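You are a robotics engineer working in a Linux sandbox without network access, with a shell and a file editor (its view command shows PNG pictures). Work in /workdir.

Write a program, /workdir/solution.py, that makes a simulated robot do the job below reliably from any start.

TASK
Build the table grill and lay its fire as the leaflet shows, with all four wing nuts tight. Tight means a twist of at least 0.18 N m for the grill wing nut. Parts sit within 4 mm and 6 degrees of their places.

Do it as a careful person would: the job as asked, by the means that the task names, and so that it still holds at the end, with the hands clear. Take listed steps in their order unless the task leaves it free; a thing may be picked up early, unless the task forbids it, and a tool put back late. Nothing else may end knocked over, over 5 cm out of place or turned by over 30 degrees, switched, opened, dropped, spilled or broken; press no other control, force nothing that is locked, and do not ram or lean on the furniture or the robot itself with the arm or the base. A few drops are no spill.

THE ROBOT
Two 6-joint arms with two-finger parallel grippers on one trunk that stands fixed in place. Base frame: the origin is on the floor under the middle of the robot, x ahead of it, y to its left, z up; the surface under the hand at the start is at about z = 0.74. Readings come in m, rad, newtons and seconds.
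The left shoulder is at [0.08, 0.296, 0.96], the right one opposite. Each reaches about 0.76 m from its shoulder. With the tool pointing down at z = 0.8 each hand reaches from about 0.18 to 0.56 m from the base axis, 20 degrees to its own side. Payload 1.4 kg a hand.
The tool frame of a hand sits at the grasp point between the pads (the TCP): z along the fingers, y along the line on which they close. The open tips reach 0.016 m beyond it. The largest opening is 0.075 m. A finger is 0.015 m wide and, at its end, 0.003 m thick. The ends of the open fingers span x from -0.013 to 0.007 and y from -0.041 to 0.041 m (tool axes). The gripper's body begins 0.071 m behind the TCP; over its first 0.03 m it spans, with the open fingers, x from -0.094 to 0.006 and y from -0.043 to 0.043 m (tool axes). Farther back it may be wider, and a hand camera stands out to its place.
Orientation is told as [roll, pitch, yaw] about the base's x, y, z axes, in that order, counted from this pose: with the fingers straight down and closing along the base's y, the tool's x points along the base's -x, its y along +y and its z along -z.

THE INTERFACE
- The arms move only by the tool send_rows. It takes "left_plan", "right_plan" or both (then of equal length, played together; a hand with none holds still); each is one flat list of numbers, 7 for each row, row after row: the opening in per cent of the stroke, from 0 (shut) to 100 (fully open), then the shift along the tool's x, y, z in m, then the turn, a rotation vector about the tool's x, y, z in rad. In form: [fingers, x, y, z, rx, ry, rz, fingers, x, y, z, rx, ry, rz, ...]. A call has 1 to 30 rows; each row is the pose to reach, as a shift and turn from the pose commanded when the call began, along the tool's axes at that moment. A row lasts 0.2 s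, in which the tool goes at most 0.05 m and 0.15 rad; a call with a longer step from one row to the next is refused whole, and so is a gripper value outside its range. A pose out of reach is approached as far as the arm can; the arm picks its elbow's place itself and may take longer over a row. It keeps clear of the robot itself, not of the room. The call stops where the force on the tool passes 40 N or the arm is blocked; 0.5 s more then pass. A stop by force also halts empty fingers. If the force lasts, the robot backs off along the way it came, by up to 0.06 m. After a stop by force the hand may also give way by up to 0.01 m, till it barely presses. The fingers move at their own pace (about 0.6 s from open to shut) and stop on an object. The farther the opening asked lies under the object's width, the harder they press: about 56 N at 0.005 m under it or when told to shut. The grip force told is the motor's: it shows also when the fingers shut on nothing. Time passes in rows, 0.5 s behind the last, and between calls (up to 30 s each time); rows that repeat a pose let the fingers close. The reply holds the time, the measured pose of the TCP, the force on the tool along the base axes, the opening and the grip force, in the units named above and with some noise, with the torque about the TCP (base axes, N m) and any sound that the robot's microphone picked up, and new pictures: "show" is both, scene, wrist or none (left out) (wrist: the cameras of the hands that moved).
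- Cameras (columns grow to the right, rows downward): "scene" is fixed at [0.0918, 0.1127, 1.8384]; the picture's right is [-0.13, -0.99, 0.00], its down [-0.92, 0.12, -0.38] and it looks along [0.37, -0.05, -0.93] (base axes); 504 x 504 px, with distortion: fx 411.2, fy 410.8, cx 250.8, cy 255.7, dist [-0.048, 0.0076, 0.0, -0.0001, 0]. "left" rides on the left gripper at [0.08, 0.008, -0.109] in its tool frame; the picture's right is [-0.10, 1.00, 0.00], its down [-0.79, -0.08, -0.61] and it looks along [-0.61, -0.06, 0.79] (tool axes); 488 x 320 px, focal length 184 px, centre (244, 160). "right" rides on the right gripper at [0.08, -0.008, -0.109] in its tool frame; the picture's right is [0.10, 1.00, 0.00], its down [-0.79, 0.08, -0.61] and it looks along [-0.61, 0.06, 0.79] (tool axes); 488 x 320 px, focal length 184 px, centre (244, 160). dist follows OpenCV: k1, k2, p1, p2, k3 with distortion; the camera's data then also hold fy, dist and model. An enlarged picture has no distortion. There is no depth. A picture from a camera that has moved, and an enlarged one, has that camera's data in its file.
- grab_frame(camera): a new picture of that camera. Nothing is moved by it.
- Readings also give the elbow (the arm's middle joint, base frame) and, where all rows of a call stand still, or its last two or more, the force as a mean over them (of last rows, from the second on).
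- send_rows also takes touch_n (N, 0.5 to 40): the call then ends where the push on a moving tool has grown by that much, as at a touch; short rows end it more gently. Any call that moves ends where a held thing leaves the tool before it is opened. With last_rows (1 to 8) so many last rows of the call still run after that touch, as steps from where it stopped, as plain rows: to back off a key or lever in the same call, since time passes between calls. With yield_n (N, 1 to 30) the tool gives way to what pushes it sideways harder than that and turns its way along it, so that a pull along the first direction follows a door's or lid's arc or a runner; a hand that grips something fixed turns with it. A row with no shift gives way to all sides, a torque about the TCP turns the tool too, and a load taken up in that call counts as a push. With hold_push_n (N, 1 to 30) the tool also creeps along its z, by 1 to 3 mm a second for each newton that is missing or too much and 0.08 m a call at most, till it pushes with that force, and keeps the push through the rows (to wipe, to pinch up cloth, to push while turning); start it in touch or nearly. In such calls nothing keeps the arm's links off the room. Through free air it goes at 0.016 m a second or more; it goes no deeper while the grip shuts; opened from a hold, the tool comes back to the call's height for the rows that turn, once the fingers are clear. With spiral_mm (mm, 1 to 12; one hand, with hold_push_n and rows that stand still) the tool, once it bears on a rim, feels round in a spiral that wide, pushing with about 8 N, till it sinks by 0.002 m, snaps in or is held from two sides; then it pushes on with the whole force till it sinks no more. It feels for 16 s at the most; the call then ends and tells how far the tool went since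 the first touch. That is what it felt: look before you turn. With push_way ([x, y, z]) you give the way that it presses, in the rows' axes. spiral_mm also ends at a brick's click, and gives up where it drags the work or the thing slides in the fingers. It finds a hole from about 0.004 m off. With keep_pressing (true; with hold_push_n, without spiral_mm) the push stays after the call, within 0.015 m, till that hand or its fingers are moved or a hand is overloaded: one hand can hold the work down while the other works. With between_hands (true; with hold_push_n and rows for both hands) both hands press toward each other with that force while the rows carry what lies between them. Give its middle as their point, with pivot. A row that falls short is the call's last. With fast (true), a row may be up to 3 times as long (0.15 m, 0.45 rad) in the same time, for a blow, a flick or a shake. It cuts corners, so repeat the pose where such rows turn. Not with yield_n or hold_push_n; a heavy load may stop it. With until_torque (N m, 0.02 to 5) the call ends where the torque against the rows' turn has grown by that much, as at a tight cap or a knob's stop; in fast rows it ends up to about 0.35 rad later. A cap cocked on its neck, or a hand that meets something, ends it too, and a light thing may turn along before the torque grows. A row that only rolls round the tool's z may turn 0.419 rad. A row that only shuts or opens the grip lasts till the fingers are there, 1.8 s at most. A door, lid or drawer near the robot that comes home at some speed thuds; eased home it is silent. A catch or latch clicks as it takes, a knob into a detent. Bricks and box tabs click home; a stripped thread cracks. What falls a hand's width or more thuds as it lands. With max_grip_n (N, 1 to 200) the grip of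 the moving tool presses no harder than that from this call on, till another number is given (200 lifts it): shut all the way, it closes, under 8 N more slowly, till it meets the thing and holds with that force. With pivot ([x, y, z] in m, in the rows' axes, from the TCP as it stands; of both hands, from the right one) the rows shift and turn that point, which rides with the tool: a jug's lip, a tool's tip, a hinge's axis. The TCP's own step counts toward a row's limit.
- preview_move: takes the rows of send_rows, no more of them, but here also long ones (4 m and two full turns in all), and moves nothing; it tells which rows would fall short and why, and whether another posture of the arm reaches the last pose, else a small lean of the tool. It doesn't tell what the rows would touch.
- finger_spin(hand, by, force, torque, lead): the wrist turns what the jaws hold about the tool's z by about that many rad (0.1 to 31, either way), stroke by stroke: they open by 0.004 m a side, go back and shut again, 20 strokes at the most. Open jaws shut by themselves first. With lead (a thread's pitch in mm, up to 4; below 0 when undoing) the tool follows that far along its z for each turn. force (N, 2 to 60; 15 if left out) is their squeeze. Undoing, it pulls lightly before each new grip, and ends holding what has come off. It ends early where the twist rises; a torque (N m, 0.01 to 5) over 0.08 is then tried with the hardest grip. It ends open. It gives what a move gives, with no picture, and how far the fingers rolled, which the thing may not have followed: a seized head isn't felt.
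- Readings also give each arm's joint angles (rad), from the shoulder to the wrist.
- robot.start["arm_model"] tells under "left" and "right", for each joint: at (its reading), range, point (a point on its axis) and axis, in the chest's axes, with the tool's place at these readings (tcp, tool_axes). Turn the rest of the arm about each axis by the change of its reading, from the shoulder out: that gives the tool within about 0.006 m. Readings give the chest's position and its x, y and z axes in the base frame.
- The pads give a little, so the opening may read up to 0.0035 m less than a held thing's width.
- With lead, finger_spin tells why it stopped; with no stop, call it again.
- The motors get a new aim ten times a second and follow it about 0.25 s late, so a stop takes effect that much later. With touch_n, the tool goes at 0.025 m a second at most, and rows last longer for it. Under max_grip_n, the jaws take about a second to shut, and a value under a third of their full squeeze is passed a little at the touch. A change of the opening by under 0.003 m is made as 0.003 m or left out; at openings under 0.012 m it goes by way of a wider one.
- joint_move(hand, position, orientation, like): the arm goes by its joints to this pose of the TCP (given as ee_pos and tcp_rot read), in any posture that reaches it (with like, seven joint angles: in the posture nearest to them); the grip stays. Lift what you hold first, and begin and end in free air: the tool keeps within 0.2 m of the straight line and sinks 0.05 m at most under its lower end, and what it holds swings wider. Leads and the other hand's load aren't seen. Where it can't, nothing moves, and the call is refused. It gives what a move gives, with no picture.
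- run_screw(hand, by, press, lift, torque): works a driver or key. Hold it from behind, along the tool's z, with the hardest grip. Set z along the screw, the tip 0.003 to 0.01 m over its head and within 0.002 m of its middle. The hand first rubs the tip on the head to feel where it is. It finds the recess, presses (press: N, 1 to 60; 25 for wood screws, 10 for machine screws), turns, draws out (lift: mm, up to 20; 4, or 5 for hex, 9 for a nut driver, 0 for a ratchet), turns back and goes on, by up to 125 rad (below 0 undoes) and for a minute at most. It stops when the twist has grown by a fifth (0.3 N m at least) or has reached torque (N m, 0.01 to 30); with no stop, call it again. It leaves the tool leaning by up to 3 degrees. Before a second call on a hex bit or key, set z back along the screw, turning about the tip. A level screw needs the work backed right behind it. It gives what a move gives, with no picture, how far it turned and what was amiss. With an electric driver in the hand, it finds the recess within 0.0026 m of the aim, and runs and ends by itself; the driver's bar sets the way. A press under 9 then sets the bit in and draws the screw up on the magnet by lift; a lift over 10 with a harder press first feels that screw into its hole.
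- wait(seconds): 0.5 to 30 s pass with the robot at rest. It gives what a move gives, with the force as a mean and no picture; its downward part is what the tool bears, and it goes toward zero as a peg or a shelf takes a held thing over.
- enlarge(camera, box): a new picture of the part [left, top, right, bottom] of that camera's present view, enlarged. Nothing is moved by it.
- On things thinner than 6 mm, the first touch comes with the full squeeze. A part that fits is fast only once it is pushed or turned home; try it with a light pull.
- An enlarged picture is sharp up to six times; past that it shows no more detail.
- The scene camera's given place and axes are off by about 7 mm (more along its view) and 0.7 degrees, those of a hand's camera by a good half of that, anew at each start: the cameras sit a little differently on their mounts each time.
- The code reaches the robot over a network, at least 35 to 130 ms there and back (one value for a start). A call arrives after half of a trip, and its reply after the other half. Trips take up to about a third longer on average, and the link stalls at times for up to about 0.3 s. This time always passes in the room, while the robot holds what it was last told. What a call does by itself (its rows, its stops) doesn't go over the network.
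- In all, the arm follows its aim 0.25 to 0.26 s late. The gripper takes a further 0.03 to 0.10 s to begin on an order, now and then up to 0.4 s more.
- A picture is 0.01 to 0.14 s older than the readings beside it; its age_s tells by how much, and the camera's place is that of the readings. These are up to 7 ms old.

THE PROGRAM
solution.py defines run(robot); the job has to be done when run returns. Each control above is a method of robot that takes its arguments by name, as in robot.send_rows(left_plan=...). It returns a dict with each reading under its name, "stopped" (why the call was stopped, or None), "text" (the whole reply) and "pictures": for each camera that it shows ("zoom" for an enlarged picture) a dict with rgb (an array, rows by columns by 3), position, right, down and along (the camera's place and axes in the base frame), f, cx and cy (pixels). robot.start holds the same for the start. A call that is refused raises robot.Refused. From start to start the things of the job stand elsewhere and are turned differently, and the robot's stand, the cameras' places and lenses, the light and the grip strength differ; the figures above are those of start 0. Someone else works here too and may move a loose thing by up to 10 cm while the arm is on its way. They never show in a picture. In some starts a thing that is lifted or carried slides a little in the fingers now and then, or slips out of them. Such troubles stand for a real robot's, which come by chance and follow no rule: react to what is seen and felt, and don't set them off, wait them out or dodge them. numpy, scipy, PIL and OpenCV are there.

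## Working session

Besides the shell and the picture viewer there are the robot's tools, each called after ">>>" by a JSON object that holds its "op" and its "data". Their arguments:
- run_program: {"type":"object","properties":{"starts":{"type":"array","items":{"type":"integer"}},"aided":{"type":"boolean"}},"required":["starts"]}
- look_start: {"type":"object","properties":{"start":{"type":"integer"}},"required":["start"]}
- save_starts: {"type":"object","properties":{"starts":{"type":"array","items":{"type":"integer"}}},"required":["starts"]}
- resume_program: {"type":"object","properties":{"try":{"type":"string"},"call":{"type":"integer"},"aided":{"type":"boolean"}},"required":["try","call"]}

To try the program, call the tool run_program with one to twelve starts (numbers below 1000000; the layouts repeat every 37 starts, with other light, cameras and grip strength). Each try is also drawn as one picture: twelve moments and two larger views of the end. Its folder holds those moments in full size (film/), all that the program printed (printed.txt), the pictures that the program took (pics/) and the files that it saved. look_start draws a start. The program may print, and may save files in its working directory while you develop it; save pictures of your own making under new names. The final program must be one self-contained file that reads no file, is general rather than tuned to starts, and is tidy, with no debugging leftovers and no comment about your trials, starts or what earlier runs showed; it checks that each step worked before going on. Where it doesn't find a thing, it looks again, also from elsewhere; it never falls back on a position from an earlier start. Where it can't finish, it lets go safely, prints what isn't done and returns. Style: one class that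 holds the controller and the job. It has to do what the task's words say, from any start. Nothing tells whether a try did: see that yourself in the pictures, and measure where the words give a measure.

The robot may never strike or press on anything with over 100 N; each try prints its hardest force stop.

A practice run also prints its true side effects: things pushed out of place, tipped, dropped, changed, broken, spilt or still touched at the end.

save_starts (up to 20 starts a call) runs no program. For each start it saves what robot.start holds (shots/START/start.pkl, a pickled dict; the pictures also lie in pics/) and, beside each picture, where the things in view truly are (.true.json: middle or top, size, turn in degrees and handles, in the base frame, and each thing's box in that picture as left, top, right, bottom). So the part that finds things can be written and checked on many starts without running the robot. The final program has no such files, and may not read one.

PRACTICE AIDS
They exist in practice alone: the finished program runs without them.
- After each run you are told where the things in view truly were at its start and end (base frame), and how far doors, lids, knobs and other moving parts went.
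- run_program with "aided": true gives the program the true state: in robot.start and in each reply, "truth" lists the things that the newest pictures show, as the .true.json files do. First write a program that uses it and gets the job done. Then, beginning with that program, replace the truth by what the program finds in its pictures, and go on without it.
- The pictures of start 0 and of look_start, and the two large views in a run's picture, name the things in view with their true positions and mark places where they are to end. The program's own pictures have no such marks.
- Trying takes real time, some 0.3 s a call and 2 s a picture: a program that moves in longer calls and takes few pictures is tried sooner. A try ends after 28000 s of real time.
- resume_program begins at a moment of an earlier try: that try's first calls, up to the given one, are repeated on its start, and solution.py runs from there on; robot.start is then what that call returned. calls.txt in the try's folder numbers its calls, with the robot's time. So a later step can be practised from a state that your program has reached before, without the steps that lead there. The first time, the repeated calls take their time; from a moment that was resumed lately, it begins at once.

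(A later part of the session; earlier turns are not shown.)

```bash
cd /workdir; cat src/3_vision.py src/4_arm.py
```

```text
# ---------------------------------------------------------------- fitting a model to a picture

PITCH = 0.5  # pixels between the samples across an edge
SEEN = 0.5  # the score from which a fit is believed
HIDDEN = 22  # with no more points of its edges in view, a poor fit tells nothing against a thing


def view_of(tiles):
    """One view from enlarged pictures of a camera that stood still, with its lens and its told pose."""
    f = max(tile["f"] for tile in tiles)
    boxes = np.array([(np.array([(0, 0), t["rgb"].shape[1::-1]]) - (t["cx"], t["cy"])) * f / t["f"] for t in tiles])
    corner = boxes[:, 0].min(0)
    size = (boxes[:, 1].max(0) - corner).round().astype(int)
    rgb = np.full((size[1], size[0], 3), np.nan, np.float32)
    for tile, box in zip(tiles, boxes):
        scale = f / tile["f"]
        move = np.c_[np.eye(2) * scale, box[0] - corner + (scale - 1) / 2]
        part = cv2.warpAffine(np.float32(tile["rgb"]), move, size.tolist(), borderValue=(np.nan,) * 3)
        both = np.isfinite(rgb + part)[..., 0]
        gain = np.median((rgb[both] + 2) / (part[both] + 2), 0) if both.any() else 1  # each has its own exposure
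        rgb = np.where(np.isnan(part), rgb, part * np.float32(gain))
    return Bag(rgb=cv2.GaussianBlur(np.nan_to_num(rgb), (0, 0), 0.7), f=f, size=size, centre=-corner - 0.5,
               told=told_pose(tiles[0]), faint=0.035)


def told_pose(picture):
    axes = Rotation.from_matrix(np.c_[picture["right"], picture["down"], picture["along"]])
    return pose(picture["position"], axes.as_matrix())


def halved(view):
    rgb = cv2.pyrDown(view.rgb)
    return Bag(rgb=rgb, f=view.f / 2, size=np.array(rgb.shape[1::-1]), centre=view.centre / 2, faint=view.faint)


def project(view, points):
    """Pixels of points given in the camera's frame."""
    return view.centre + view.f * points[..., :2] / np.maximum(points[..., 2:], 1e-4)


def unscreened(points, screens):
    """Which points (camera frame) none of the screens, each (body, pose, margin), hides."""
    free = np.ones(len(points), bool)
    for body, place, margin in screens:
        back = inv(place)
        free[free] = ~hidden(body, back[:3, 3], apply(back, points[free]), margin)
    return free


def visible_edges(view, body, T, screens=(), gap=4.0):
    """Edge points of a body at T (camera frame) that show, about gap pixels apart."""
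    towards = inv(T)[:3, 3] - body.points
    front = [(towards * n).sum(1) > 0 for n in (body.first, body.second)]
    points = apply(T, body.points)
    pixels = project(view, points)
    run = project(view, points + body.tangent @ T[:3, :3].T * body.span[:, None]) - pixels
    keep = np.where(body.soft, front[0] != front[1], front[0] | front[1]) & (points[:, 2] > 0.02)
    index = np.flatnonzero(keep & ((pixels > 3) & (pixels < view.size - 4)).all(1))
    index = index[np.diff(np.cumsum(norm(run[index])) // gap, prepend=-1) > 0]
    return index[unscreened(points[index], [(body, T, -0.00015), *screens])]


def edge_profiles(view, points, tangent, T, reach):
    """Edge strength across each edge point, and the pixels it moves for a step of T."""
    seen = apply(T, points)
    pixels = project(view, seen)
    along = project(view, seen + 1e-4 * tangent @ T[:3, :3].T) - pixels
    along /= norm(along)[:, None] + 1e-12
    across = along[:, ::-1] * (-1, 1)
    half = int(reach / PITCH) + 1
    offsets = np.arange(-half, half + 1) * PITCH
    colour = 0
    for shift in (-1.5, 0, 1.5):
        at = ((pixels + shift * along)[:, None] + offsets[:, None] * across[:, None]).astype(np.float32)
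        colour = colour + cv2.remap(view.rgb, at, None, cv2.INTER_CUBIC, borderMode=cv2.BORDER_REPLICATE) / 3
    slope = (colour[:, 2:] - colour[:, :-2]) / (2 * PITCH)
    colour = cv2.blur(colour, (9, 1))[:, 1:-1] + 10
    level = norm(colour)
    shade = (slope * colour).sum(2) / level
    tint = np.maximum((slope ** 2).sum(2) - shade ** 2, 0)
    strength = np.sqrt(shade ** 2 + 9 * tint) / (cv2.dilate(level, np.ones((1, 13))) + 20)
    push = np.c_[across, -(across * seen[:, :2]).sum(1) / seen[:, 2]] * view.f / seen[:, 2:] @ T[:3, :3]
    return strength / view.faint, np.c_[push, np.cross(points, push)]


def peaks_of(strength):
    """Offsets (pixels) and merits (0 to 1) of the edges along each profile."""
    before, here, after = strength[:, :-2], strength[:, 1:-1], strength[:, 2:]
    bend = np.minimum(before + after - 2 * here, -1e-9)
    offset = np.arange(here.shape[1]) - here.shape[1] // 2 + np.clip((before - after) / (2 * bend), -1, 1)
    return offset * PITCH, np.where((here >= before) & (here > after), here ** 2 / (here ** 2 + 1), 0)


def refine(peaks, slope, guess, widths):
    """Refine a step, in units of which 1 is likely, so that the edge points lie on edges."""
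    offset, merit = peaks
    rows = np.arange(len(slope))
    for width in widths:
        fit = merit * np.exp(-0.5 * ((offset - (slope @ guess)[:, None]) / width) ** 2)
        best = fit.argmax(1)
        weight = fit[rows, best] * 0.15
        information = slope.T @ (slope * weight[:, None]) + np.eye(len(guess))
        guess = np.linalg.solve(information, slope.T @ (weight * offset[rows, best]))
    return guess, fit[rows, best], information


def coarse_step(view, points, tangent, T, spread):
    """Search the three ways in which the likely steps move the picture most."""
    pick = np.linspace(0, len(points) - 1, min(len(points), 260)).astype(int)
    points, tangent = points[pick], tangent[pick]
    slope = edge_profiles(view, points, tangent, T, 1)[1] @ spread
    _, sizes, ways = np.linalg.svd(slope / np.sqrt(len(slope)), full_matrices=False)
    for _ in range(4):
        if np.prod(np.maximum(sizes[:3], 1)) > 300:
            view, sizes = halved(view), sizes / 2
    strength, slope = edge_profiles(view, points, tangent, T, min(4.5 * norm(sizes) + 4, 120))
    peaks, slope = peaks_of(strength), slope @ spread
    merit = cv2.GaussianBlur(cv2.dilate(peaks[1].astype(np.float32), np.ones((1, 5))), (0, 0), 2, sigmaY=1e-3)
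    axes = [np.linspace(-3, 3, 2 * int(2.5 * s) + 1) if s > 0.4 else [0.0] for s in np.minimum(sizes[:3], 20)]
    grid = np.stack(np.meshgrid(*axes, indexing="ij"), -1).reshape(-1, 3)
    grid = (grid[norm(grid) <= 3.3] @ ways[:3]).astype(np.float32)
    scores = np.zeros(len(grid), np.float32)
    for row, move in zip(merit, (slope / PITCH).astype(np.float32)):
        scores += row.take((grid @ move + len(row) / 2).astype(np.int32), mode="clip")
    scores = scores / len(merit) - 0.004 * norm(grid) ** 2
    found = []
    for _ in range(min(8, len(grid))):
        guess = grid[scores.argmax()]
        scores[norm((grid - guess) @ ways.T * sizes) < 2.5] = -1
        guess, fit, _ = refine(peaks, slope, guess, (3, 2.5, 2, 2, 1.5, 1.5, 1.2, 1.2))
        found.append((fit.mean() - 0.004 * guess @ guess, guess))
    return max(found, key=lambda pair: pair[0])[1]


def align(view, items, start, spread, screens=(), gap=4.0):
    """Move a frame (given in the camera's) till the edges of the items in it match the picture.

    Items are (body, pose in the frame); spread (6 x 6) maps unit normal numbers to likely steps of the frame.
    """
    T, moved = start, np.zeros(6)
    for widths in (None, (2.5, 2, 1.5, 1.5, 1.2, 1.2), (1.2, 1, 0.8, 0.8, 0.8)):
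        points, tangent = [], []
        for i, (body, place) in enumerate(items):
            others = [(b, T @ p, -0.00015) for j, (b, p) in enumerate(items) if j != i]
            index = visible_edges(view, body, T @ place, [*others, *screens], gap)
            points.append(apply(place, body.points[index]))
            tangent.append(body.tangent[index] @ place[:3, :3].T)
        points, tangent = np.vstack(points), np.vstack(tangent)
        if len(points) < 12:
            return Bag(T=start, score=0.0, points=points[:0], fits=points[:0, 0], moved=moved * 0)
        if widths is None:
            moved = coarse_step(view, points, tangent, T, spread)
        else:
            strength, slope = edge_profiles(view, points, tangent, T, 7)
            (offset, merit), slope = peaks_of(strength), slope @ spread
            moved, fits, information = refine((offset + (slope @ moved)[:, None], merit), slope, moved, widths)
        T = start @ step(spread @ moved)
    return Bag(T=T, score=float(fits.mean()), points=points, fits=fits, moved=moved, information=information)


# ---------------------------------------------------------------- finding things on the table

WORK_AREA = np.array([(0.13, -0.62), (0.84, 0.74)])
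SWEEP = np.array([(0.6, -0.1), (0.6, -0.36), (0.42, -0.36), (0.25, -0.36), (0.25, -0.1), (0.42, -0.1),
                  (0.42, 0.18), (0.25, 0.18), (0.25, 0.46), (0.42, 0.46), (0.6, 0.46), (0.6, 0.18)])
LEVELS = np.arange(0.008, 0.09, 0.016)  # at which a part that has fallen on other things is looked for
LODGED = spread_of((4, 4, 6), 150)
LOOKALIKES = {"bowl": [flat(0, 0, 0, PI)], "leg stand": [flat(x, 0, 0) for x in (0.044, -0.044)],
              "leaflet": [flat(0, y, 0) for y in (0.045, -0.045, 0.09, -0.09)]}


def tint_of(rgb):
    level = np.log(np.maximum(rgb, 0) + 4)
    return np.stack([level[..., 0] - level[..., 1], level[..., 1] - level[..., 2], level[..., 1]], -1)


def layer(view, eye, picture, z, area, cell):
    """The picture as it falls on a level plane, with rows along x and columns along y."""
    lens = np.array([[view.f, 0, view.centre[0]], [0, view.f, view.centre[1]], [0, 0, 1]])
    plane = np.array([[0, cell, area[0, 0]], [cell, 0, area[0, 1]], [0, 0, z], [0, 0, 1]])
    size = ((area[1] - area[0]) / cell).astype(int)[::-1]
    return cv2.warpPerspective(picture, lens @ inv(eye)[:3] @ plane, size.tolist(),
                               flags=cv2.INTER_LINEAR | cv2.WARP_INVERSE_MAP, borderValue=(np.nan,) * 3)


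def table_tint(view, eye, mask):
    """The usual tint of the wood that a view shows beside the masked pixels."""
    rgb = np.where(mask[..., None], np.nan, view.rgb)
    tints = tint_of(layer(view, eye, rgb, TABLE, np.array([(0.22, -0.5), (0.7, 0.6)]), 0.004))
    tints = tints[(tints[..., :2].min(2) > 0.05) & (tints[..., 0] < 0.6)]
    return np.median(tints, 0) if len(tints) else np.zeros(3)


def likeness(tints, colour):
    """How well tints, less that of the table, agree with a colour (0 to 1)."""
    return np.nan_to_num(np.exp(-0.5 * (((tints - colour[0]) / colour[1]) ** 2).sum(-1))).astype(np.float32)


def edge_field(tints):
    """Edges as complex numbers: the angle is twice that of the edge, the size up to 1."""
    tints = tints * np.float32((2, 2, 1))
    slope = cv2.Sobel(tints, -1, 0, 1, scale=0.125) + 1j * cv2.Sobel(tints, -1, 1, 0, scale=0.125)
    slope = np.nan_to_num(slope)
    square, power = -(slope ** 2).sum(2), (abs(slope) ** 2).sum(2)
    real, imaginary, power = [cv2.GaussianBlur(m, (0, 0), 0.6) for m in (square.real, square.imag, power)]
    return ((real + 1j * imaginary) / (power + 0.06 ** 2)).astype(np.complex64)


def outline(view, points):
    return cv2.convexHull(project(view, points).clip(-1e4, 1e4).astype(np.int32))


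def covered(view, screens):
    """The pixels that the screens cover, or that are blank."""
    mask = np.uint8(view.rgb.max(2) < 1)
    for body, place, _ in screens:
        for corners in body.solids:
            seen = apply(place, corners)
            front, back = seen[seen[:, 2] > 0.02], seen[seen[:, 2] <= 0.02, None]
            cuts = front + (back - front) * (front[:, 2:] - 0.02) / (front - back)[..., 2:]
            if len(front):
                cv2.fillConvexPoly(mask, outline(view, np.r_[front, cuts.reshape(-1, 3)]), 1)
    return cv2.dilate(mask, np.ones((5, 5))) > 0


def likely_spots(view, eye, name, rest, area, mask, wood, count):
    """Poses at which a kind of thing, lying in its rest pose on the table, agrees best with the view."""
    body = KINDS[name].looks
    radius = norm(apply(rest, body.box)[:, :2]).max()
    cell = max(0.002, radius / 45)
    above = Bag(f=1000.0, centre=np.zeros(2) + 500, size=np.zeros(2) + 1000)
    index = visible_edges(above, body, pose((0, 0, 1), (PI, 0, 0)) @ rest, gap=2)
    index = index[abs(body.tangent[index] @ rest[2, :3]) < 0.3]
    index = np.random.default_rng(0).permutation(index)[:70]
    edges, tangent = apply(rest, body.points[index]), body.tangent[index] @ rest[:3, :3].T
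    inner = apply(rest, body.inner[:24])
    bounds = area + np.array([[-1], [1]]) * (radius + 2 * cell)
    pixels = cell * view.f / norm(eye[:3, 3] - (*area.mean(0), TABLE))
    tints = tint_of(cv2.GaussianBlur(view.rgb, (0, 0), 0.35 * pixels)) - wood
    tints[mask] = np.nan
    levels = [(points[:, 2] / (2 * cell)).round().astype(int) for points in (edges, inner)]
    fields = {k: edge_field(layer(view, eye, tints, TABLE + 2 * cell * k, bounds, cell)) for k in set(levels[0])}
    alike = likeness(tints, KINDS[name].colour)
    colours = {k: np.nan_to_num(layer(view, eye, alike, TABLE + 2 * cell * k, bounds, cell)) for k in set(levels[1])}
    rows, columns = ((area[1] - area[0]) / cell).astype(int)

    def window(picture, point):
        i, j = ((point[:2] + area[0] - bounds[0]) / cell).round().astype(int)
        return picture[i:i + rows, j:j + columns]

    period = KINDS[name].period if rest[2, 2] > 0.99 else 2 * PI
    yaws = np.linspace(-period / 2, period / 2, int(period * radius / (1.8 * cell)) + 1, endpoint=False)
    best, best_yaw = np.full((rows, columns), -1, np.float32), np.zeros((rows, columns), np.float32)
    for yaw in yaws[abs(yaws) < 0.6] if name == "leaflet" else yaws:
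        turn = flat(0, 0, 0, yaw)
        phases = np.exp(-2j * (np.arctan2(tangent[:, 1], tangent[:, 0]) + yaw)).astype(np.complex64)
        edge = sum(window(fields[k], p) * phase for k, p, phase in zip(levels[0], apply(turn, edges), phases)).real
        colour = sum(window(colours[k], p) for k, p in zip(levels[1], apply(turn, inner)))
        score = edge / len(edges) * (0.25 + colour / len(inner))
        best_yaw[score > best] = yaw
        best = np.maximum(best, score)
    spots, near = [], int(max(0.008, radius / 6) / cell)
    for _ in range(count):
        i, j = np.unravel_index(best.argmax(), best.shape)
        if best[i, j] > 0.08:
            spots.append(flat(*(area[0] + cell * np.array((i, j))), TABLE, best_yaw[i, j]) @ rest)
        best[max(i - near, 0):i + near + 1, max(j - near, 0):j + near + 1] = -1
    return spots


def contrast(view, name, T, mask, wood):
    """How much more the colour of a kind shows on its outline at T (camera frame) than round it."""
    this = KINDS[name]
    corners = outline(view, apply(T, np.vstack(this.looks.solids)))[:, 0].astype(float)
    rim = np.vstack([corners + (np.roll(corners, 1, 0) - corners) * share for share in (0.25, 0.5, 0.75)])
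    outward = rim - corners.mean(0)
    rim += outward / (norm(outward)[:, None] + 1e-9) * (2 + 0.005 * view.f / T[2, 3])
    shares = []
    for pixels in (project(view, apply(T, this.looks.inner)), rim):
        u, v = pixels[((pixels >= 0) & (pixels < view.size - 1)).all(1)].round().astype(int).T
        alike = likeness(tint_of(view.rgb[v, u]) - wood, this.colour)[~mask[v, u]]
        shares.append(alike.sum() / max(len(alike), 0.7 * len(pixels)))
    return shares[0] - 0.7 * shares[1]


def exposure(view, name, T, screens):
    """Whether the view shows enough of a kind of thing at T (camera frame) to know it by (0 to 1)."""
    points = apply(T, KINDS[name].looks.inner)
    pixels = project(view, points)
    share = np.mean(((pixels > 0) & (pixels < view.size)).all(1) & unscreened(points, screens))
    return min(share / (0.45 if name == "leaflet" else 0.7), 1)


def recognise(view, eye, name, screens, area=WORK_AREA, rest=np.eye(4), count=6, level=0):
    """Merits and poses of the places where the view may show a kind of thing; screens are the known things.

    With a level over the table it is looked for on top of these, where it may lie askew.
    """
    mask, found = covered(view, screens), []
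    wood = table_tint(view, eye, mask)
    if level:
        mask = covered(view, [screen for screen in screens if (eye @ screen[1])[2, 3] > TABLE + 0.1])
    spots = likely_spots(view, eye, name, raised(rest, level), area, mask, wood, count)
    if name in LOOKALIKES and rest[2, 2] > 0.99:
        spots = [spot @ other for spot in spots[:3] for other in (np.eye(4), *LOOKALIKES[name])]
    spread = spread_of((4, 10 if name == "leaflet" else 4, 1.5), (5, 5, 50 if name == "plate" else 100))
    spread = carry(inv(rest)) @ np.diag(LODGED if level else spread)
    for spot in spots:
        fit = Bag(T=inv(eye) @ spot)
        for _ in range(2 if level else 1):
            fit = align(view, [(KINDS[name].looks, np.eye(4))], fit.T, spread, screens)
        found.append((fit.score * (0.5 + contrast(view, name, fit.T, mask, wood)), eye @ fit.T))
    return sorted(found, key=lambda pair: -pair[0])
# ---------------------------------------------------------------- arm and hand

# Joint angles count from the posture with the upper arm upright and the fingers down.
AXES = np.eye(3)[[2, 1, 1, 1, 0, 2]]
LINKS = np.array([(20, 0, 41), (0, 0, 264), (245, 0, 60), (0, 0, -74), (0, 0, 0), (-44, 0, -166.3)]) * MM
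LIMITS = np.array([(-2.58, -1.53, -1.05, -3.1, -1.53, -2.06), (2.58, 2.06, 1.48, -0.035, 1.53, 2.06)])
REACH = 0.5111  # from the shoulder to the wrist, with the elbow at its limit
DOWN = pose(turn=(0, PI, 0))
FRICTION = np.array([5, 14, 10, 9, 11, 7.5]) * MM  # rad by which a moving joint trails its aim
LANDING = 0.0025  # rad by which that varies
STIFFNESS = np.array([80, 80, 80, 10, 10, 10])  # N m for each rad
# What the joint readings miss (rad): offset, sag for each N m, a slowly changing rest, and rattle.
JOINT_ERRORS = np.array([[30] * 6, [5, 5, 5, 20, 20, 20], [4.5] * 6, [0.8] * 6]) * MM
STROKE = 0.075
HOVER = 0.045
LEANS = np.arange(-3, 4) * 0.09
HOOK = 0.008  # how far behind and below an edge the fingers' ends go to draw a part along
PAD = np.array([1.2, 0, 11]) * MM  # the point between the pads that grips, in the tool's frame
JAWS = PAD + np.array([(0, 20, 0), (0, -20, 0), (0, 0, -20)]) * MM

# Sections of a finger: z, back and front x, inner and outer distance from the pad's face.
SECTIONS = [[(x, y, z) for x in (back, 7) for y in (inner, outer)] for z, back, inner, outer in (
    (16, -4, 0, 2.8), (-10.8, -25.7, 0, 7.7), (-45, -56.6, 3, 21), (-71, -94, 3, 28))]
FINGER = [np.vstack(SECTIONS[:2]), np.vstack(SECTIONS[1:]), block((-92, -50), (3, 21), (-71, -44))]
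FINGER_ENDS, FINGER_ROOTS = [np.vstack(mirrored([np.array(section)], 1)) * MM for section in SECTIONS[:2]]
FINGERS = [shape([solid * (1, side, 1) for solid in FINGER], spacing=3) for side in (1, -1)]
PALM = shape([block((-94, 8), 44, (-135, -71)), block((-85, -3), 40, (-210, -135)),
              block((8, 104), 24, (-135, -94))], spacing=20)
HOUSING = shape([block((-94, 8), 44, (-135, -71))], spacing=20)
LIMB = shape([block((-50, 310), 42, 50)], spacing=50)


def finger_tip(side):
    """The end of a finger, of which only the outline is looked for."""
    body = shape([np.vstack(SECTIONS[i:i + 2]) * (1, side, 1) for i in (0, 1)], spacing=1)
    height = body.points[:, 2]
    keep = (height > -0.036) & ((abs(body.tangent[:, 2]) > 0.3) | (height > 0.0155))
    for field in ("points", "tangent", "first", "second", "soft", "span"):
        setattr(body, field, getattr(body, field)[keep])
    body.soft[:] = True
    return body


FINGER_TIPS = [finger_tip(1), finger_tip(-1)]


def finger_places(width):
    return [flat(0, side * width / 2, 0) for side in (1, -1)]


def chain(q):
    """The tool's pose and the joints' points and axes, from the arm's foot."""
    T, points, axes = np.eye(4), [], []
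    for angle, axis, link in zip(q, AXES, LINKS):
        points.append(T[:3, 3])
        axes.append(T[:3, :3] @ axis)
        T = T @ pose(turn=axis * angle) @ pose(link)
    return T @ DOWN, np.array(points), np.array(axes)


def joints_for(T, slack=0.0):
    """Joint angles for one or many tool poses given from the arm's foot; not numbers beyond the reach and slack."""
    R = T[..., :3, :3] @ DOWN[:3, :3]
    x, y, z = np.moveaxis(T[..., :3, 3] - R @ LINKS[5], -1, 0)
    swing = np.arctan2(y, x)
    cos, sin = np.cos(swing)[..., None], np.sin(swing)[..., None]
    ahead, aside = cos * R[..., 0, :] + sin * R[..., 1, :], cos * R[..., 1, :] - sin * R[..., 0, :]
    pitch = np.arctan2(ahead[..., 2], R[..., 2, 2])
    out = np.hypot(x, y) - LINKS[0, 0] - LINKS[3, 2] * np.sin(pitch)
    up = z - LINKS[0, 2] - LINKS[3, 2] * np.cos(pitch)
    upper, fore = norm(LINKS[1:3])
    with np.errstate(invalid="ignore"):
        reach = np.hypot(out, up)
        reach = np.where((REACH < reach) & (reach < REACH + slack), REACH, reach)
        bend = np.arccos((reach ** 2 - upper ** 2 - fore ** 2) / (2 * upper * fore))
    shoulder = np.arctan2(out, up) - np.arctan2(fore * np.sin(bend), upper + fore * np.cos(bend))
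    elbow = bend - np.arctan2(LINKS[2, 0], LINKS[2, 2])
    return np.stack([swing, shoulder, elbow, pitch - shoulder - elbow, -np.arcsin(aside[..., 2].clip(-1, 1)),
                     np.arctan2(aside[..., 0], aside[..., 1])], -1)


def leeway(q):
    """How far one or many postures are from the nearest joint limit."""
    return np.nan_to_num(np.minimum(q - LIMITS[0], LIMITS[1] - q).min(-1), nan=-1)


def bearing(q, force):
    """By how much the joints are aimed beyond a posture for the fingers to exert a force."""
    tool, points, axes = chain(q)
    return np.cross(axes, apply(tool, PAD) - points) @ force / STIFFNESS


def error_weights(q):
    """How much each of the joint errors counts in a posture; sag goes by the torque of the arm's weight."""
    tool, points, axes = chain(q)
    masses = [(1.2, points[1:3].mean(0)), (1.0, points[2:4].mean(0)), (0.4, points[4]), (0.35, points[5]),
              (0.7, apply(tool, (-0.03, 0, -0.09)))]
    weights = np.ones((4, 6))
    for j in range(6):
        moment = sum(mass * (centre - points[j]) for mass, centre in masses[max(j - 1, 0):])
        weights[1, j] = 9.8 * np.cross(UP, moment) @ axes[j]
    return weights


def tool_pose(position, yaw=0.0, tilt=0.0):
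    """A tool pointing down, turned by the yaw, with the fingers tilted away from its camera's side."""
    return flat(*position, yaw) @ pose(turn=(0, -tilt, 0)) @ DOWN


@cache
def grips_of(name, fallen=False):
    """All tool poses that take and that then hold a kind of part (in its frame), with the widths and the costs.

    One that has fallen over may be taken from all round, and with the very ends of the fingers.
    """
    this, grips = KINDS[name], []
    tilts = np.radians(np.arange(-180, 180, 7.5) if fallen else np.arange(-60, 61, 7.5))
    for grip, side, tilt, short in product(this.grips + this.aslant, (PI / 2, -PI / 2), tilts, range(1 + fallen)):
        *point, angle, width, cost = grip
        middle, back = tool_pose(np.array(point) * MM, angle + side, tilt), pose(-PAD - UP * 0.003 * short)
        if hand_clearance(pose(UP) @ middle @ back, (width + 3) * MM, this.body.cloud + UP, far=0.001) > -0.001:
            for lean in LEANS if grip in this.aslant else [0]:
                grips.append((middle @ pose(turn=(lean, 0, 0)) @ back, middle @ back, width * MM,
                              cost + short + this.toll * abs(lean)))
    return [np.array(column) for column in zip(*grips)]


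def pointing(heading, lean, roll):
    """The tool's pose with the shut fingers' ends on the origin, leaning so that they point along a heading."""
    turn = pose(turn=lean * np.array([np.sin(heading), -np.cos(heading), 0])) @ tool_pose((0, 0, 0), heading + roll)
    ends = apply(turn, FINGER_ENDS)
    return pose(-ends[ends[:, 2] < ends[:, 2].min() + 0.0005].mean(0)) @ turn


def riding(tool, way):
    """How much (0 to 1) fingers that end on the origin tend to ride up on an edge when they move a way."""
    roots = apply(tool, FINGER_ROOTS)
    return np.sin(np.arctan2(roots @ way, roots[:, 2]).max().clip(0, PI / 2)) ** 2


def between(start, end, shares):
    """Poses on the straight way from one pose to another."""
    turn = rotvec(inv(start) @ end)
    return np.array([pose(start[:3, 3] + share * (end - start)[:3, 3], (start @ pose(turn=share * turn))[:3, :3])
                     for share in shares])


def row_lengths(postures, shift, turn):
    """How many rows of this shift and turn each step of a path takes."""
    tools = [chain(q)[0] for q in postures]
    steps = np.array([unstep(inv(a) @ b) for a, b in zip(tools, tools[1:])])
    return np.maximum(norm(steps[:, :3]) / shift, norm(steps[:, 3:]) / turn)


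def resampled(postures, lengths, marks):
    """The postures at these marks along a path whose steps have the given lengths."""
    return np.array([np.interp(marks, np.r_[0, np.cumsum(lengths)], joint) for joint in np.transpose(postures)]).T


def fine(postures, size=0.08):
    """The same path in steps of at most this many rad."""
    lengths = abs(np.diff(postures, axis=0)).max(1) / size + 1e-9
    marks = np.r_[0, np.cumsum(lengths)]
    return resampled(postures, lengths, np.union1d(marks, np.arange(0, marks[-1])))


def paced(postures, speed):
    """A posture for each row along a path, with a soft start and a soft end."""
    postures = fine(postures)
    lengths = row_lengths(postures, 0.04 * speed, 0.125 * speed) + 1e-9
    count = int(lengths.sum() + 2.5) if lengths.sum() > 0.33 else 1
    rows = np.arange(count)
    shares = np.cumsum(np.minimum(1, np.minimum((rows + 1) / 2, (count - rows) / 3)))
    return resampled(postures, lengths, shares / shares[-1] * lengths.sum())


def hand_clearance(tool, width, cloud, load=None, far=0.02):
    """How far the hand, with its load (body, pose in the tool), stays from the cloud and the table.

    The robot keeps its fingers off its own trunk as if they were wide open.
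    """
    cloud = cloud[norm(cloud - tool[:3, 3]) < 0.25]
    points = apply(inv(tool), cloud)
    trunk = (cloud[:, 0] < 0.167) & (cloud[:, 2] > 0.775)
    folded = np.c_[points[:, 0], abs(points[:, 1]) - np.where(trunk, STROKE, width) / 2, points[:, 2]]
    corners = [*(np.vstack(FINGERS[i].solids) + (0, side * width / 2, 0) for i, side in enumerate((1, -1))),
               *PALM.solids]
    room = min(clearance(FINGERS[0], folded, far), clearance(PALM, points, far + 0.004) - 0.004)
    if load:
        room = min(room, clearance(load[0], apply(inv(load[1]), points), far))
        corners.append(apply(load[1], load[0].box))
    return min(room, apply(tool, np.vstack(corners))[:, 2].min() - TABLE)
```

```bash
cd /workdir; cat src/5_job.py
```

```text
# ---------------------------------------------------------------- the controller and the job

class GrillBuilder:
    """Keeps the estimate of robot and parts, moves the arms and carries out the leaflet's steps.

    A frame has a parent (none for the room), a place in it, and a slice of the filter's covariance.
    """

    def __init__(self, robot):
        self.robot = robot
        self.frames, self.things, self.cov = [], [], np.zeros((0, 0))
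        self.plate, self.reply, self.drags = None, robot.start, 0
        self.sites, self.clues, self.phantoms, self.tried = [], [], [], []
        self.scene = self.add_frame("scene", None, told_pose(robot.start["pictures"]["scene"]), spread_of(7, 12))
        self.arms = [self.add_arm(name, side) for name, side in (("left", 1), ("right", -1))]
        self.add_thing("trunk", None, np.eye(4), spread_of(0.1, 0.1))

    # ------------------------------------------------------------ the estimate

    def add_frame(self, name, parent, place, spread, **more):
        first = len(self.cov)
        self.cov = block_diag(self.cov, np.diag(np.square(spread)))
        self.frames.append(Bag(at=slice(first, len(self.cov)), name=name, parent=parent, place=place, **more))
        return self.frames[-1]

    def add_thing(self, name, parent, place, spread):
        self.things.append(self.add_frame(f"{name} {len(self.frames)}", parent, place, spread, kind=name,
                                          body=KINDS[name].body, seat=None, turned=0.0, tight=False))
        return self.things[-1]

    def add_arm(self, name, side):
        start = self.robot.start
        foot = pose(np.add(start["chest position"], start["arm_model"][name]["point"][0]))
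        told = self.told_tool(start, name)
        mount = inv(told) @ told_pose(start["pictures"][name])
        q = joints_for(inv(foot) @ told)
        base = self.add_frame(f"{name} base", None, foot, spread_of(3, 10))
        joints = self.add_frame(f"{name} joints", base, None, JOINT_ERRORS.ravel(), q=q, errors=np.zeros((4, 6)))
        tool = self.add_frame(f"{name} tool", joints, np.eye(4), spread_of(5, 35))
        camera = self.add_frame(name, tool, mount, spread_of((3, 3, 6), 6))
        return Bag(name=name, side=side, foot=foot, mount=mount, base=base, joints=joints, tool=tool, camera=camera,
                   aim=None, bias=np.zeros(6), friction=FRICTION, opening=STROKE, width=start[f"{name}_grip_width"],
                   held=None, plan=None, empty_bias=None, parked=False)

    @staticmethod
    def told_tool(reply, name):
        return pose(reply[f"{name}_ee_pos"], Rotation.from_euler("xyz", reply[f"{name}_tcp_rot"]).as_matrix()) @ DOWN

    def where(self, frame):
        """A frame's pose in the room."""
        if frame is None:
            return np.eye(4)
        if frame.place is None:
            return self.where(frame.parent) @ chain(frame.q + self.joint_error(frame))[0]
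        return self.where(frame.parent) @ frame.place

    @staticmethod
    def joint_error(joints):
        return (joints.errors * error_weights(joints.q)).sum(0)

    def influence(self, frame):
        """How each of the filter's errors moves a frame, as a step of the room."""
        if frame is None:
            return np.zeros((6, len(self.cov)))
        moves = self.influence(frame.parent)
        if frame.place is None:
            _, points, axes = chain(frame.q + self.joint_error(frame))
            turns = carry(self.where(frame.parent)) @ np.c_[np.cross(points, axes), axes].T
            moves[:, frame.at] = np.hstack([turns * weights for weights in error_weights(frame.q)])
        else:
            moves[:, frame.at] = carry(self.where(frame))
        return moves

    def correct(self, change):
        for frame in self.frames:
            if frame.place is None:
                frame.errors = frame.errors + change[frame.at].reshape(4, 6)
            else:
                frame.place = frame.place @ step(change[frame.at])

    def doubt(self, frame, spread, about=np.eye(4)):
        """Add uncertainty to a frame, given at a pose in its own axes."""
        moves = carry(about) * spread
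        self.cov[frame.at, frame.at] += moves @ moves.T

    def put(self, frame, parent, place, spread, about=np.eye(4)):
        """Start the estimate of a frame anew."""
        frame.parent, frame.place = parent, place
        self.cov[frame.at] = self.cov[:, frame.at] = 0
        self.doubt(frame, spread, about)

    def lay(self, thing, place, within=3):
        """Start the estimate of a thing anew as lying on the table, within so many mm of a pose."""
        self.put(thing, None, place, spread_of((within, within, 0.2), (2, 2, 50)), pose(turn=place[:3, :3].T))

    def note_posture(self, arm, told):
        """Take a new reading of the tool; the passing joint errors fade with the way that was gone."""
        joints = arm.joints
        q = joints_for(inv(arm.foot) @ told)
        if np.isnan(q).any():
            return
        keep = np.repeat(np.exp(-abs(q - joints.q).sum() / np.array([np.inf, np.inf, 1.0, 0.006])), 6)
        joints.q, joints.errors = q, joints.errors * keep.reshape(4, 6)
        self.cov[joints.at] *= keep[:, None]
        self.cov[:, joints.at] *= keep
        self.cov[joints.at, joints.at] += np.diag(JOINT_ERRORS.ravel() ** 2 * (1 - keep ** 2))

    # ------------------------------------------------------------ seeing

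    def picture(self, camera, box, zoom):
        """A view of a box of a camera's picture, pieced together from enlargements."""
        size = np.array(self.robot.start["pictures"][camera.name]["rgb"].shape[1::-1])
        low, high = np.clip(box, 0, size)
        tile = np.ceil(size / np.clip((size / np.maximum(high - low, 1)).min(), zoom, 5.9))
        spare = np.maximum(tile - (high - low), 0) / 2
        first, last = np.clip([low - spare, high + spare - tile], 0, size - tile)
        counts = np.ceil((last - first - 4).clip(0) / (tile - 6)).astype(int) + 1
        tiles = [self.robot.enlarge(camera=camera.name, box=[int(n) for n in (u, v, u + tile[0], v + tile[1])])
                 ["pictures"]["zoom"] for u in np.linspace(first[0], last[0], counts[0])
                 for v in np.linspace(first[1], last[1], counts[1])]
        view = view_of(tiles)
        view.camera = camera
        for arm in self.arms:
            if camera is arm.camera:
                self.note_posture(arm, view.told @ inv(arm.mount))
        return view

    def picture_of(self, camera, points, margin=0.008, zoom=1.9):
        """A view that holds these points of the room as far as the camera sees them."""
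        lens = self.robot.start["pictures"][camera.name]
        seen = apply(inv(self.where(camera)), points)
        pixels = project(Bag(f=lens["f"], centre=np.array([lens["cx"], lens["cy"]])), seen)
        border = margin * lens["f"] / max(seen[:, 2].mean(), 0.1) + 2
        low, high = pixels.min(0) - border, pixels.max(0) + border
        if camera is not self.scene:
            high[1] = min(high[1], 240)
        return self.picture(camera, (low, high), zoom)

    def screens(self, camera, without=()):
        """What may stand in a camera's way: the things and the hands."""
        back = inv(self.where(camera))
        found = [(thing.body, back @ self.where(thing), 0.0003) for thing in self.things if thing not in without]
        for arm in self.arms:
            tool = back @ self.where(arm.tool)
            if arm.tool not in without:
                found += [(body, tool @ place, 0.001) for body, place in zip(FINGERS, finger_places(arm.width))]
                found.append((HOUSING if camera is arm.camera else PALM, tool, 0.002))
            if camera is not arm.camera and not arm.parked:
                _, points, axes = chain(arm.joints.q)
                for start, end in zip(points[1:3], points[2:4]):
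                    along = (end - start) / norm(end - start)
                    limb = pose(start, np.c_[along, axes[1], np.cross(along, axes[1])])
                    found.append((LIMB, back @ arm.foot @ limb, 0))
        return found

    def group(self, thing):
        """A thing with all that rides on it."""
        return [thing] + [other for other in self.things if other.parent is thing]

    def fit(self, view, frame, items, screens):
        """Fit items to a view, within what the estimate allows for their frame."""
        eye, T = self.where(view.camera), self.where(frame)
        moves = carry(inv(T)) @ (self.influence(frame) - self.influence(view.camera))
        corners = np.vstack([apply(place, body.box) for body, place in items])
        ray = np.r_[corners.mean(0) - apply(inv(T), eye[:3, 3]), 0, 0, 0]
        size = norm(np.ptp(corners, axis=0))
        # The models are good to a tenth of a millimetre or two, which tells the more on the distance.
        blur = 0.0002 + 0.0003 * norm(ray)
        noise = np.diag(np.r_[[blur] * 3, [blur / size] * 3] ** 2) + np.outer(ray, ray) * (blur / size) ** 2
        if frame in self.all("shield") and frame.parent is view.camera.parent:  # seen on edge
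            noise += np.diag(spread_of((10, 0, 10), (0, 200, 0)) ** 2)
        spread = np.linalg.cholesky(moves @ self.cov @ moves.T + noise)
        fit = align(view, items, inv(eye) @ T, spread, screens)
        fit.gain = self.cov @ moves.T @ np.linalg.inv(spread).T
        fit.step = spread @ fit.moved
        return fit

    def measure(self, view, frame, items=None, least=SEEN, wide=False):
        """Update the estimate by a frame's fit in a view. Gives the fit; its score is under least if it failed.

        With wide, a doubtful fit is tried again as if the thing had shifted and the arm erred more than is usual.
        """
        members = [frame] if items else self.group(frame)
        items = items or [(part.body, np.eye(4) if part is frame else part.place) for part in members]
        screens = self.screens(view.camera, members)
        fit = self.fit(view, frame, items, screens)
        if wide and fit.score < 0.7:
            before = self.cov.copy()
            self.unsettle(frame, view.camera)
            second = self.fit(view, frame, items, screens)
            if second.score > max(fit.score + 0.07, least) and len(second.points) > 0.6 * len(fit.points):
                fit = second
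            else:
                self.cov = before
        # After a long step the fit is repeated, since the filter is linear only over short ones.
        if fit.score >= least and (norm(fit.step[:3]) > 0.004 or norm(fit.step[3:]) > 0.03):
            self.correct(fit.gain @ fit.moved)
            fit = self.fit(view, frame, items, self.screens(view.camera, members))
        if fit.score >= least:
            self.correct(fit.gain @ fit.moved)
            self.cov -= fit.gain @ (np.eye(6) - np.linalg.inv(fit.information)) @ fit.gain.T
        return fit

    def unsettle(self, thing, camera):
        """Allow for a thing's having slid in the fingers or on its support, and for an unusual error of the arm."""
        for arm in self.arms:
            if thing is arm.held:
                return self.doubt(thing, spread_of((3, 1, 3), (50, 100, 50)), inv(thing.place) @ pose(PAD))
        spread = spread_of(2, 50) if thing.parent else spread_of((3, 3, 0.2), (2, 2, 40))
        self.doubt(thing, spread, pose(turn=self.where(thing)[:3, :3].T))
        for arm in self.arms:
            if camera is arm.camera:
                slow = arm.joints.at.start + np.arange(12, 18)
                self.cov[slow, slow] += 0.008 ** 2

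    def corners(self, *things):
        return np.vstack([apply(self.where(thing), thing.body.box) for thing in things])

    def look(self, camera, thing, margin=0.008):
        """Picture a thing and measure it. Gives the fit."""
        return self.measure(self.picture_of(camera, self.corners(thing), margin), thing, wide=True)

    # ------------------------------------------------------------ moving

    def call(self, control, **arguments):
        reply = self.reply = getattr(self.robot, control)(**arguments)
        for arm in self.arms:
            self.note_posture(arm, self.told_tool(reply, arm.name))
            arm.width = reply[f"{arm.name}_grip_width"]
        for arm in self.arms:
            if arm.held and (arm.width < 0.0007 or "left the tool" in (reply["stopped"] or "")):
                arm.aim, part = None, arm.held
                self.forget(part)
                raise RuntimeError(f"the {part.kind} slipped out of the fingers")
        return reply

    def posture(self, arm, tool):
        """The joint readings at which the tool truly has this pose, or these poses."""
        q = joints_for(inv(self.where(arm.base)) @ tool @ inv(arm.tool.place), 0.008)
        return q - self.joint_error(arm.joints)

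    def tools_at(self, arm, postures):
        base, error = self.where(arm.base), self.joint_error(arm.joints)
        return np.array([base @ chain(q + error)[0] @ arm.tool.place for q in postures])

    def anchor(self, arm):
        """Give the arm its aim outright, since rows count from a command that may have drifted from it.

        After a stop, the aim is where the arm stands.
        """
        if arm.aim is None:
            arm.aim = np.clip(arm.joints.q + arm.bias, *LIMITS)
        T = arm.foot @ chain(arm.aim)[0] @ DOWN
        with suppress(self.robot.Refused):
            self.call("joint_move", hand=arm.name, position=T[:3, 3].tolist(),
                      orientation=Rotation.from_matrix(T[:3, :3]).as_euler("xyz").tolist())

    def send(self, arm, aims, **options):
        """Send one row for each of these aims of the joints. Gives the reason if the robot stopped them."""
        if arm.aim is None:
            self.anchor(arm)
        scale = 3 if options.get("fast") else 1
        path, aims = [arm.aim], np.clip(aims, LIMITS[0] + 0.01, LIMITS[1] - 0.01)
        for aim, length in zip(aims, row_lengths([arm.aim, *aims], 0.047 * scale, 0.143 * scale)):
            path += list(np.linspace(path[-1], aim, int(length) + 2)[1:])
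        for first in range(0, len(path) - 1, 30):
            start = inv(chain(path[first])[0])
            rows = [(100 * arm.opening / STROKE, *unstep(start @ chain(q)[0])) for q in path[first + 1:][:30]]
            reply = self.call("send_rows", **{f"{arm.name}_plan": np.ravel(rows).tolist()}, **options)
            if reply["stopped"] or "out of reach" in reply["text"]:
                arm.aim = None
                return reply["stopped"] or "out of reach"
        arm.aim = path[-1]
        return None

    def drive(self, arm, postures, speed=1.0, learn=0.3, force=(0, 0, 0), **options):
        """Follow a path of postures; each moving joint is aimed ahead by what its friction holds it back."""
        if arm.aim is None:
            self.anchor(arm)
        arm.parked = False
        start = trail = arm.joints.q
        aims, play = [], 0.0012
        for q in paced([start, *postures], speed):
            trail = np.clip(trail, q - play, q + play)
            aims.append(q + arm.bias + arm.friction * (q - trail) / play + bearing(q, force))
        stopped = self.send(arm, aims, **options)
        if not stopped:
            miss = np.where(abs(q - start) > 0.01, q - arm.joints.q, 0).clip(-0.05 * learn, 0.05 * learn)
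            arm.bias = np.clip(arm.bias + learn * miss, -0.06, 0.06)
            if not arm.held:
                arm.friction = np.clip(arm.friction + 0.1 * miss * (q - trail) / play, 0.4 * FRICTION, 2 * FRICTION)
        return stopped

    def straight(self, arm, tool, start=None):
        """Postures along the straight way of the tool to a pose."""
        start = self.where(arm.tool) if start is None else start
        way = unstep(inv(start) @ tool)
        count = int(max(norm(way[:3]) / 0.01, norm(way[3:]) / 0.08)) + 1
        return self.posture(arm, between(start, tool, np.arange(1, count + 1) / count))

    def move(self, arm, tool, speed=0.5, **options):
        """Move the tool straight to a pose."""
        postures = self.straight(arm, tool)
        if leeway(postures).min() < -0.01:
            raise RuntimeError(f"the {arm.name} arm cannot reach its aim")
        return self.drive(arm, postures, speed, **options)

    def nudge(self, arm, tool, points, upward):
        """Bring points of the tool's frame to where that pose has them, by as few joints as pays."""
        _, pivots, axes = chain(arm.joints.q + self.joint_error(arm.joints))
        back = inv(self.where(arm.base))
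        here = apply(back @ self.where(arm.tool), points)
        weights = np.array([1, 1, upward]) / np.sqrt(len(points))
        miss = ((apply(back @ tool, points) - here) * weights).ravel()
        levers = np.array([(np.cross(axis, here - pivot) * weights).ravel() for pivot, axis in zip(pivots, axes)]).T
        choices = []
        for joints in (np.arange(1, 64)[:, None] >> np.arange(6)) & 1:
            used = levers * joints
            change = np.linalg.solve(used.T @ used + 0.01 ** 2 * np.eye(6), used.T @ miss)
            choices.append((norm(miss - used @ change) ** 2 + ((used * LANDING) ** 2).sum() / 2, change))
        return self.drive(arm, [arm.joints.q + min(choices, key=lambda choice: choice[0])[1]])

    def miss(self, arm, tool, points=JAWS, upward=1.0):
        """How far points of the tool's frame are at most from where that pose has them."""
        return norm((apply(tool, points) - apply(self.where(arm.tool), points)) * (1, 1, upward)).max()

    def settle(self, arm, tool, points, within, upward=1.0, tries=5):
        """Nudge till no point is farther than this from its place. Tells whether that was so from the first."""
        for done in range(tries):
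            miss = self.miss(arm, tool, points, upward)
            if miss < within:
                return done == 0
            if done == 1 and miss > 0.003:
                self.anchor(arm)
            self.nudge(arm, tool, points, upward)
        return False

    def set_fingers(self, arm, opening, **options):
        arm.opening = float(np.clip(opening, 0, STROKE))
        if arm.aim is None:
            self.anchor(arm)
        return self.send(arm, [arm.aim], **options)

    def cloud(self, *without):
        """Points on the known things."""
        return np.vstack([apply(self.where(thing), thing.body.cloud) for thing in self.things if thing not in without])

    def hazards(self, arm):
        """Points that a travelling hand keeps clear of; it stays high while a tall thing is not yet found."""
        ceiling = np.mgrid[0.42:0.75:0.01, -0.3:0.5:0.01, 0.835:0.84:0.01].reshape(3, -1).T
        found = self.all("leg stand") and self.all("shield stand")
        return self.cloud(arm.held) if found else np.r_[self.cloud(arm.held), ceiling]

    def lifted(self, arm, tool, level):
        """The tool raised to a level, and drawn toward the arm's foot if it cannot get there otherwise."""
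        top = raised(tool, max(level - tool[2, 3], 0))
        inward = (arm.foot - tool)[:3, 3] * (1, 1, 0)
        for pull in np.arange(0, 0.16, 0.015):
            for lean in (0, 0.15, 0.3):
                turn = pose(turn=lean * np.cross(UP, inward) / norm(inward))
                near = pose(top[:3, 3] + pull * inward / norm(inward), (turn @ top)[:3, :3])
                if leeway(self.posture(arm, near)) > 0.02:
                    return near
        return tool

    def route(self, arm, goal, room=0.02):
        """The lowest way through free air to a posture."""
        ends = self.tools_at(arm, [arm.joints.q, goal])
        cloud = self.hazards(arm)
        load = arm.held and (arm.held.body, arm.held.place)
        width, routes = max(arm.width, arm.opening), []
        for level in (TABLE, *(ends[:, 2, 3].min() + np.arange(0.02, 0.2, 0.025))):
            tops = [self.lifted(arm, end, level) for end in ends]
            path = [arm.joints.q, *self.straight(arm, tops[0], ends[0]), *self.straight(arm, tops[1], ends[1])[::-1]]
            path = np.array([*path, goal])
            path = fine(path[leeway(path) > -0.05], 0.05)
            tools = self.tools_at(arm, path)
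            rooms = np.array([hand_clearance(tool, width, cloud, load, room) for tool in tools])
            away = [norm((tools - end)[:, :2, 3]) for end in ends]
            needs = np.minimum(min(rooms[0], 0.005) + 0.4 * away[0], min(rooms[-1], 0.005) + 0.4 * away[1])
            routes.append(((rooms - needs.clip(None, room)).min(), path))
            if routes[-1][0] > -0.002:
                break
        spare, path = max(routes, key=lambda route: route[0])
        if spare < -0.8 * room:
            raise RuntimeError(f"the {arm.name} arm has no free way")
        return path[1:]

    def travel(self, arm, tool):
        """Take the tool through free air to a pose, with the other arm out of the way."""
        self.park(*(other for other in self.arms if other is not arm))
        goal = self.posture(arm, tool)
        if leeway(goal) < -0.01:
            raise RuntimeError(f"the {arm.name} arm cannot reach its aim")
        stopped = self.drive(arm, self.route(arm, goal))
        if stopped:
            raise RuntimeError(f"the {arm.name} arm was stopped on its way: {stopped}")
        self.anchor(arm)

    def park(self, *arms):
        """Swing arms aside, with their cameras turned to the table."""
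        for arm in arms:
            if not arm.parked:
                aside = np.array([1.5 * arm.side, 0.2, 0.15, -0.35, -0.55 * arm.side, -1.9 * arm.side])
                arm.parked = not self.drive(arm, self.route(arm, aside))
```

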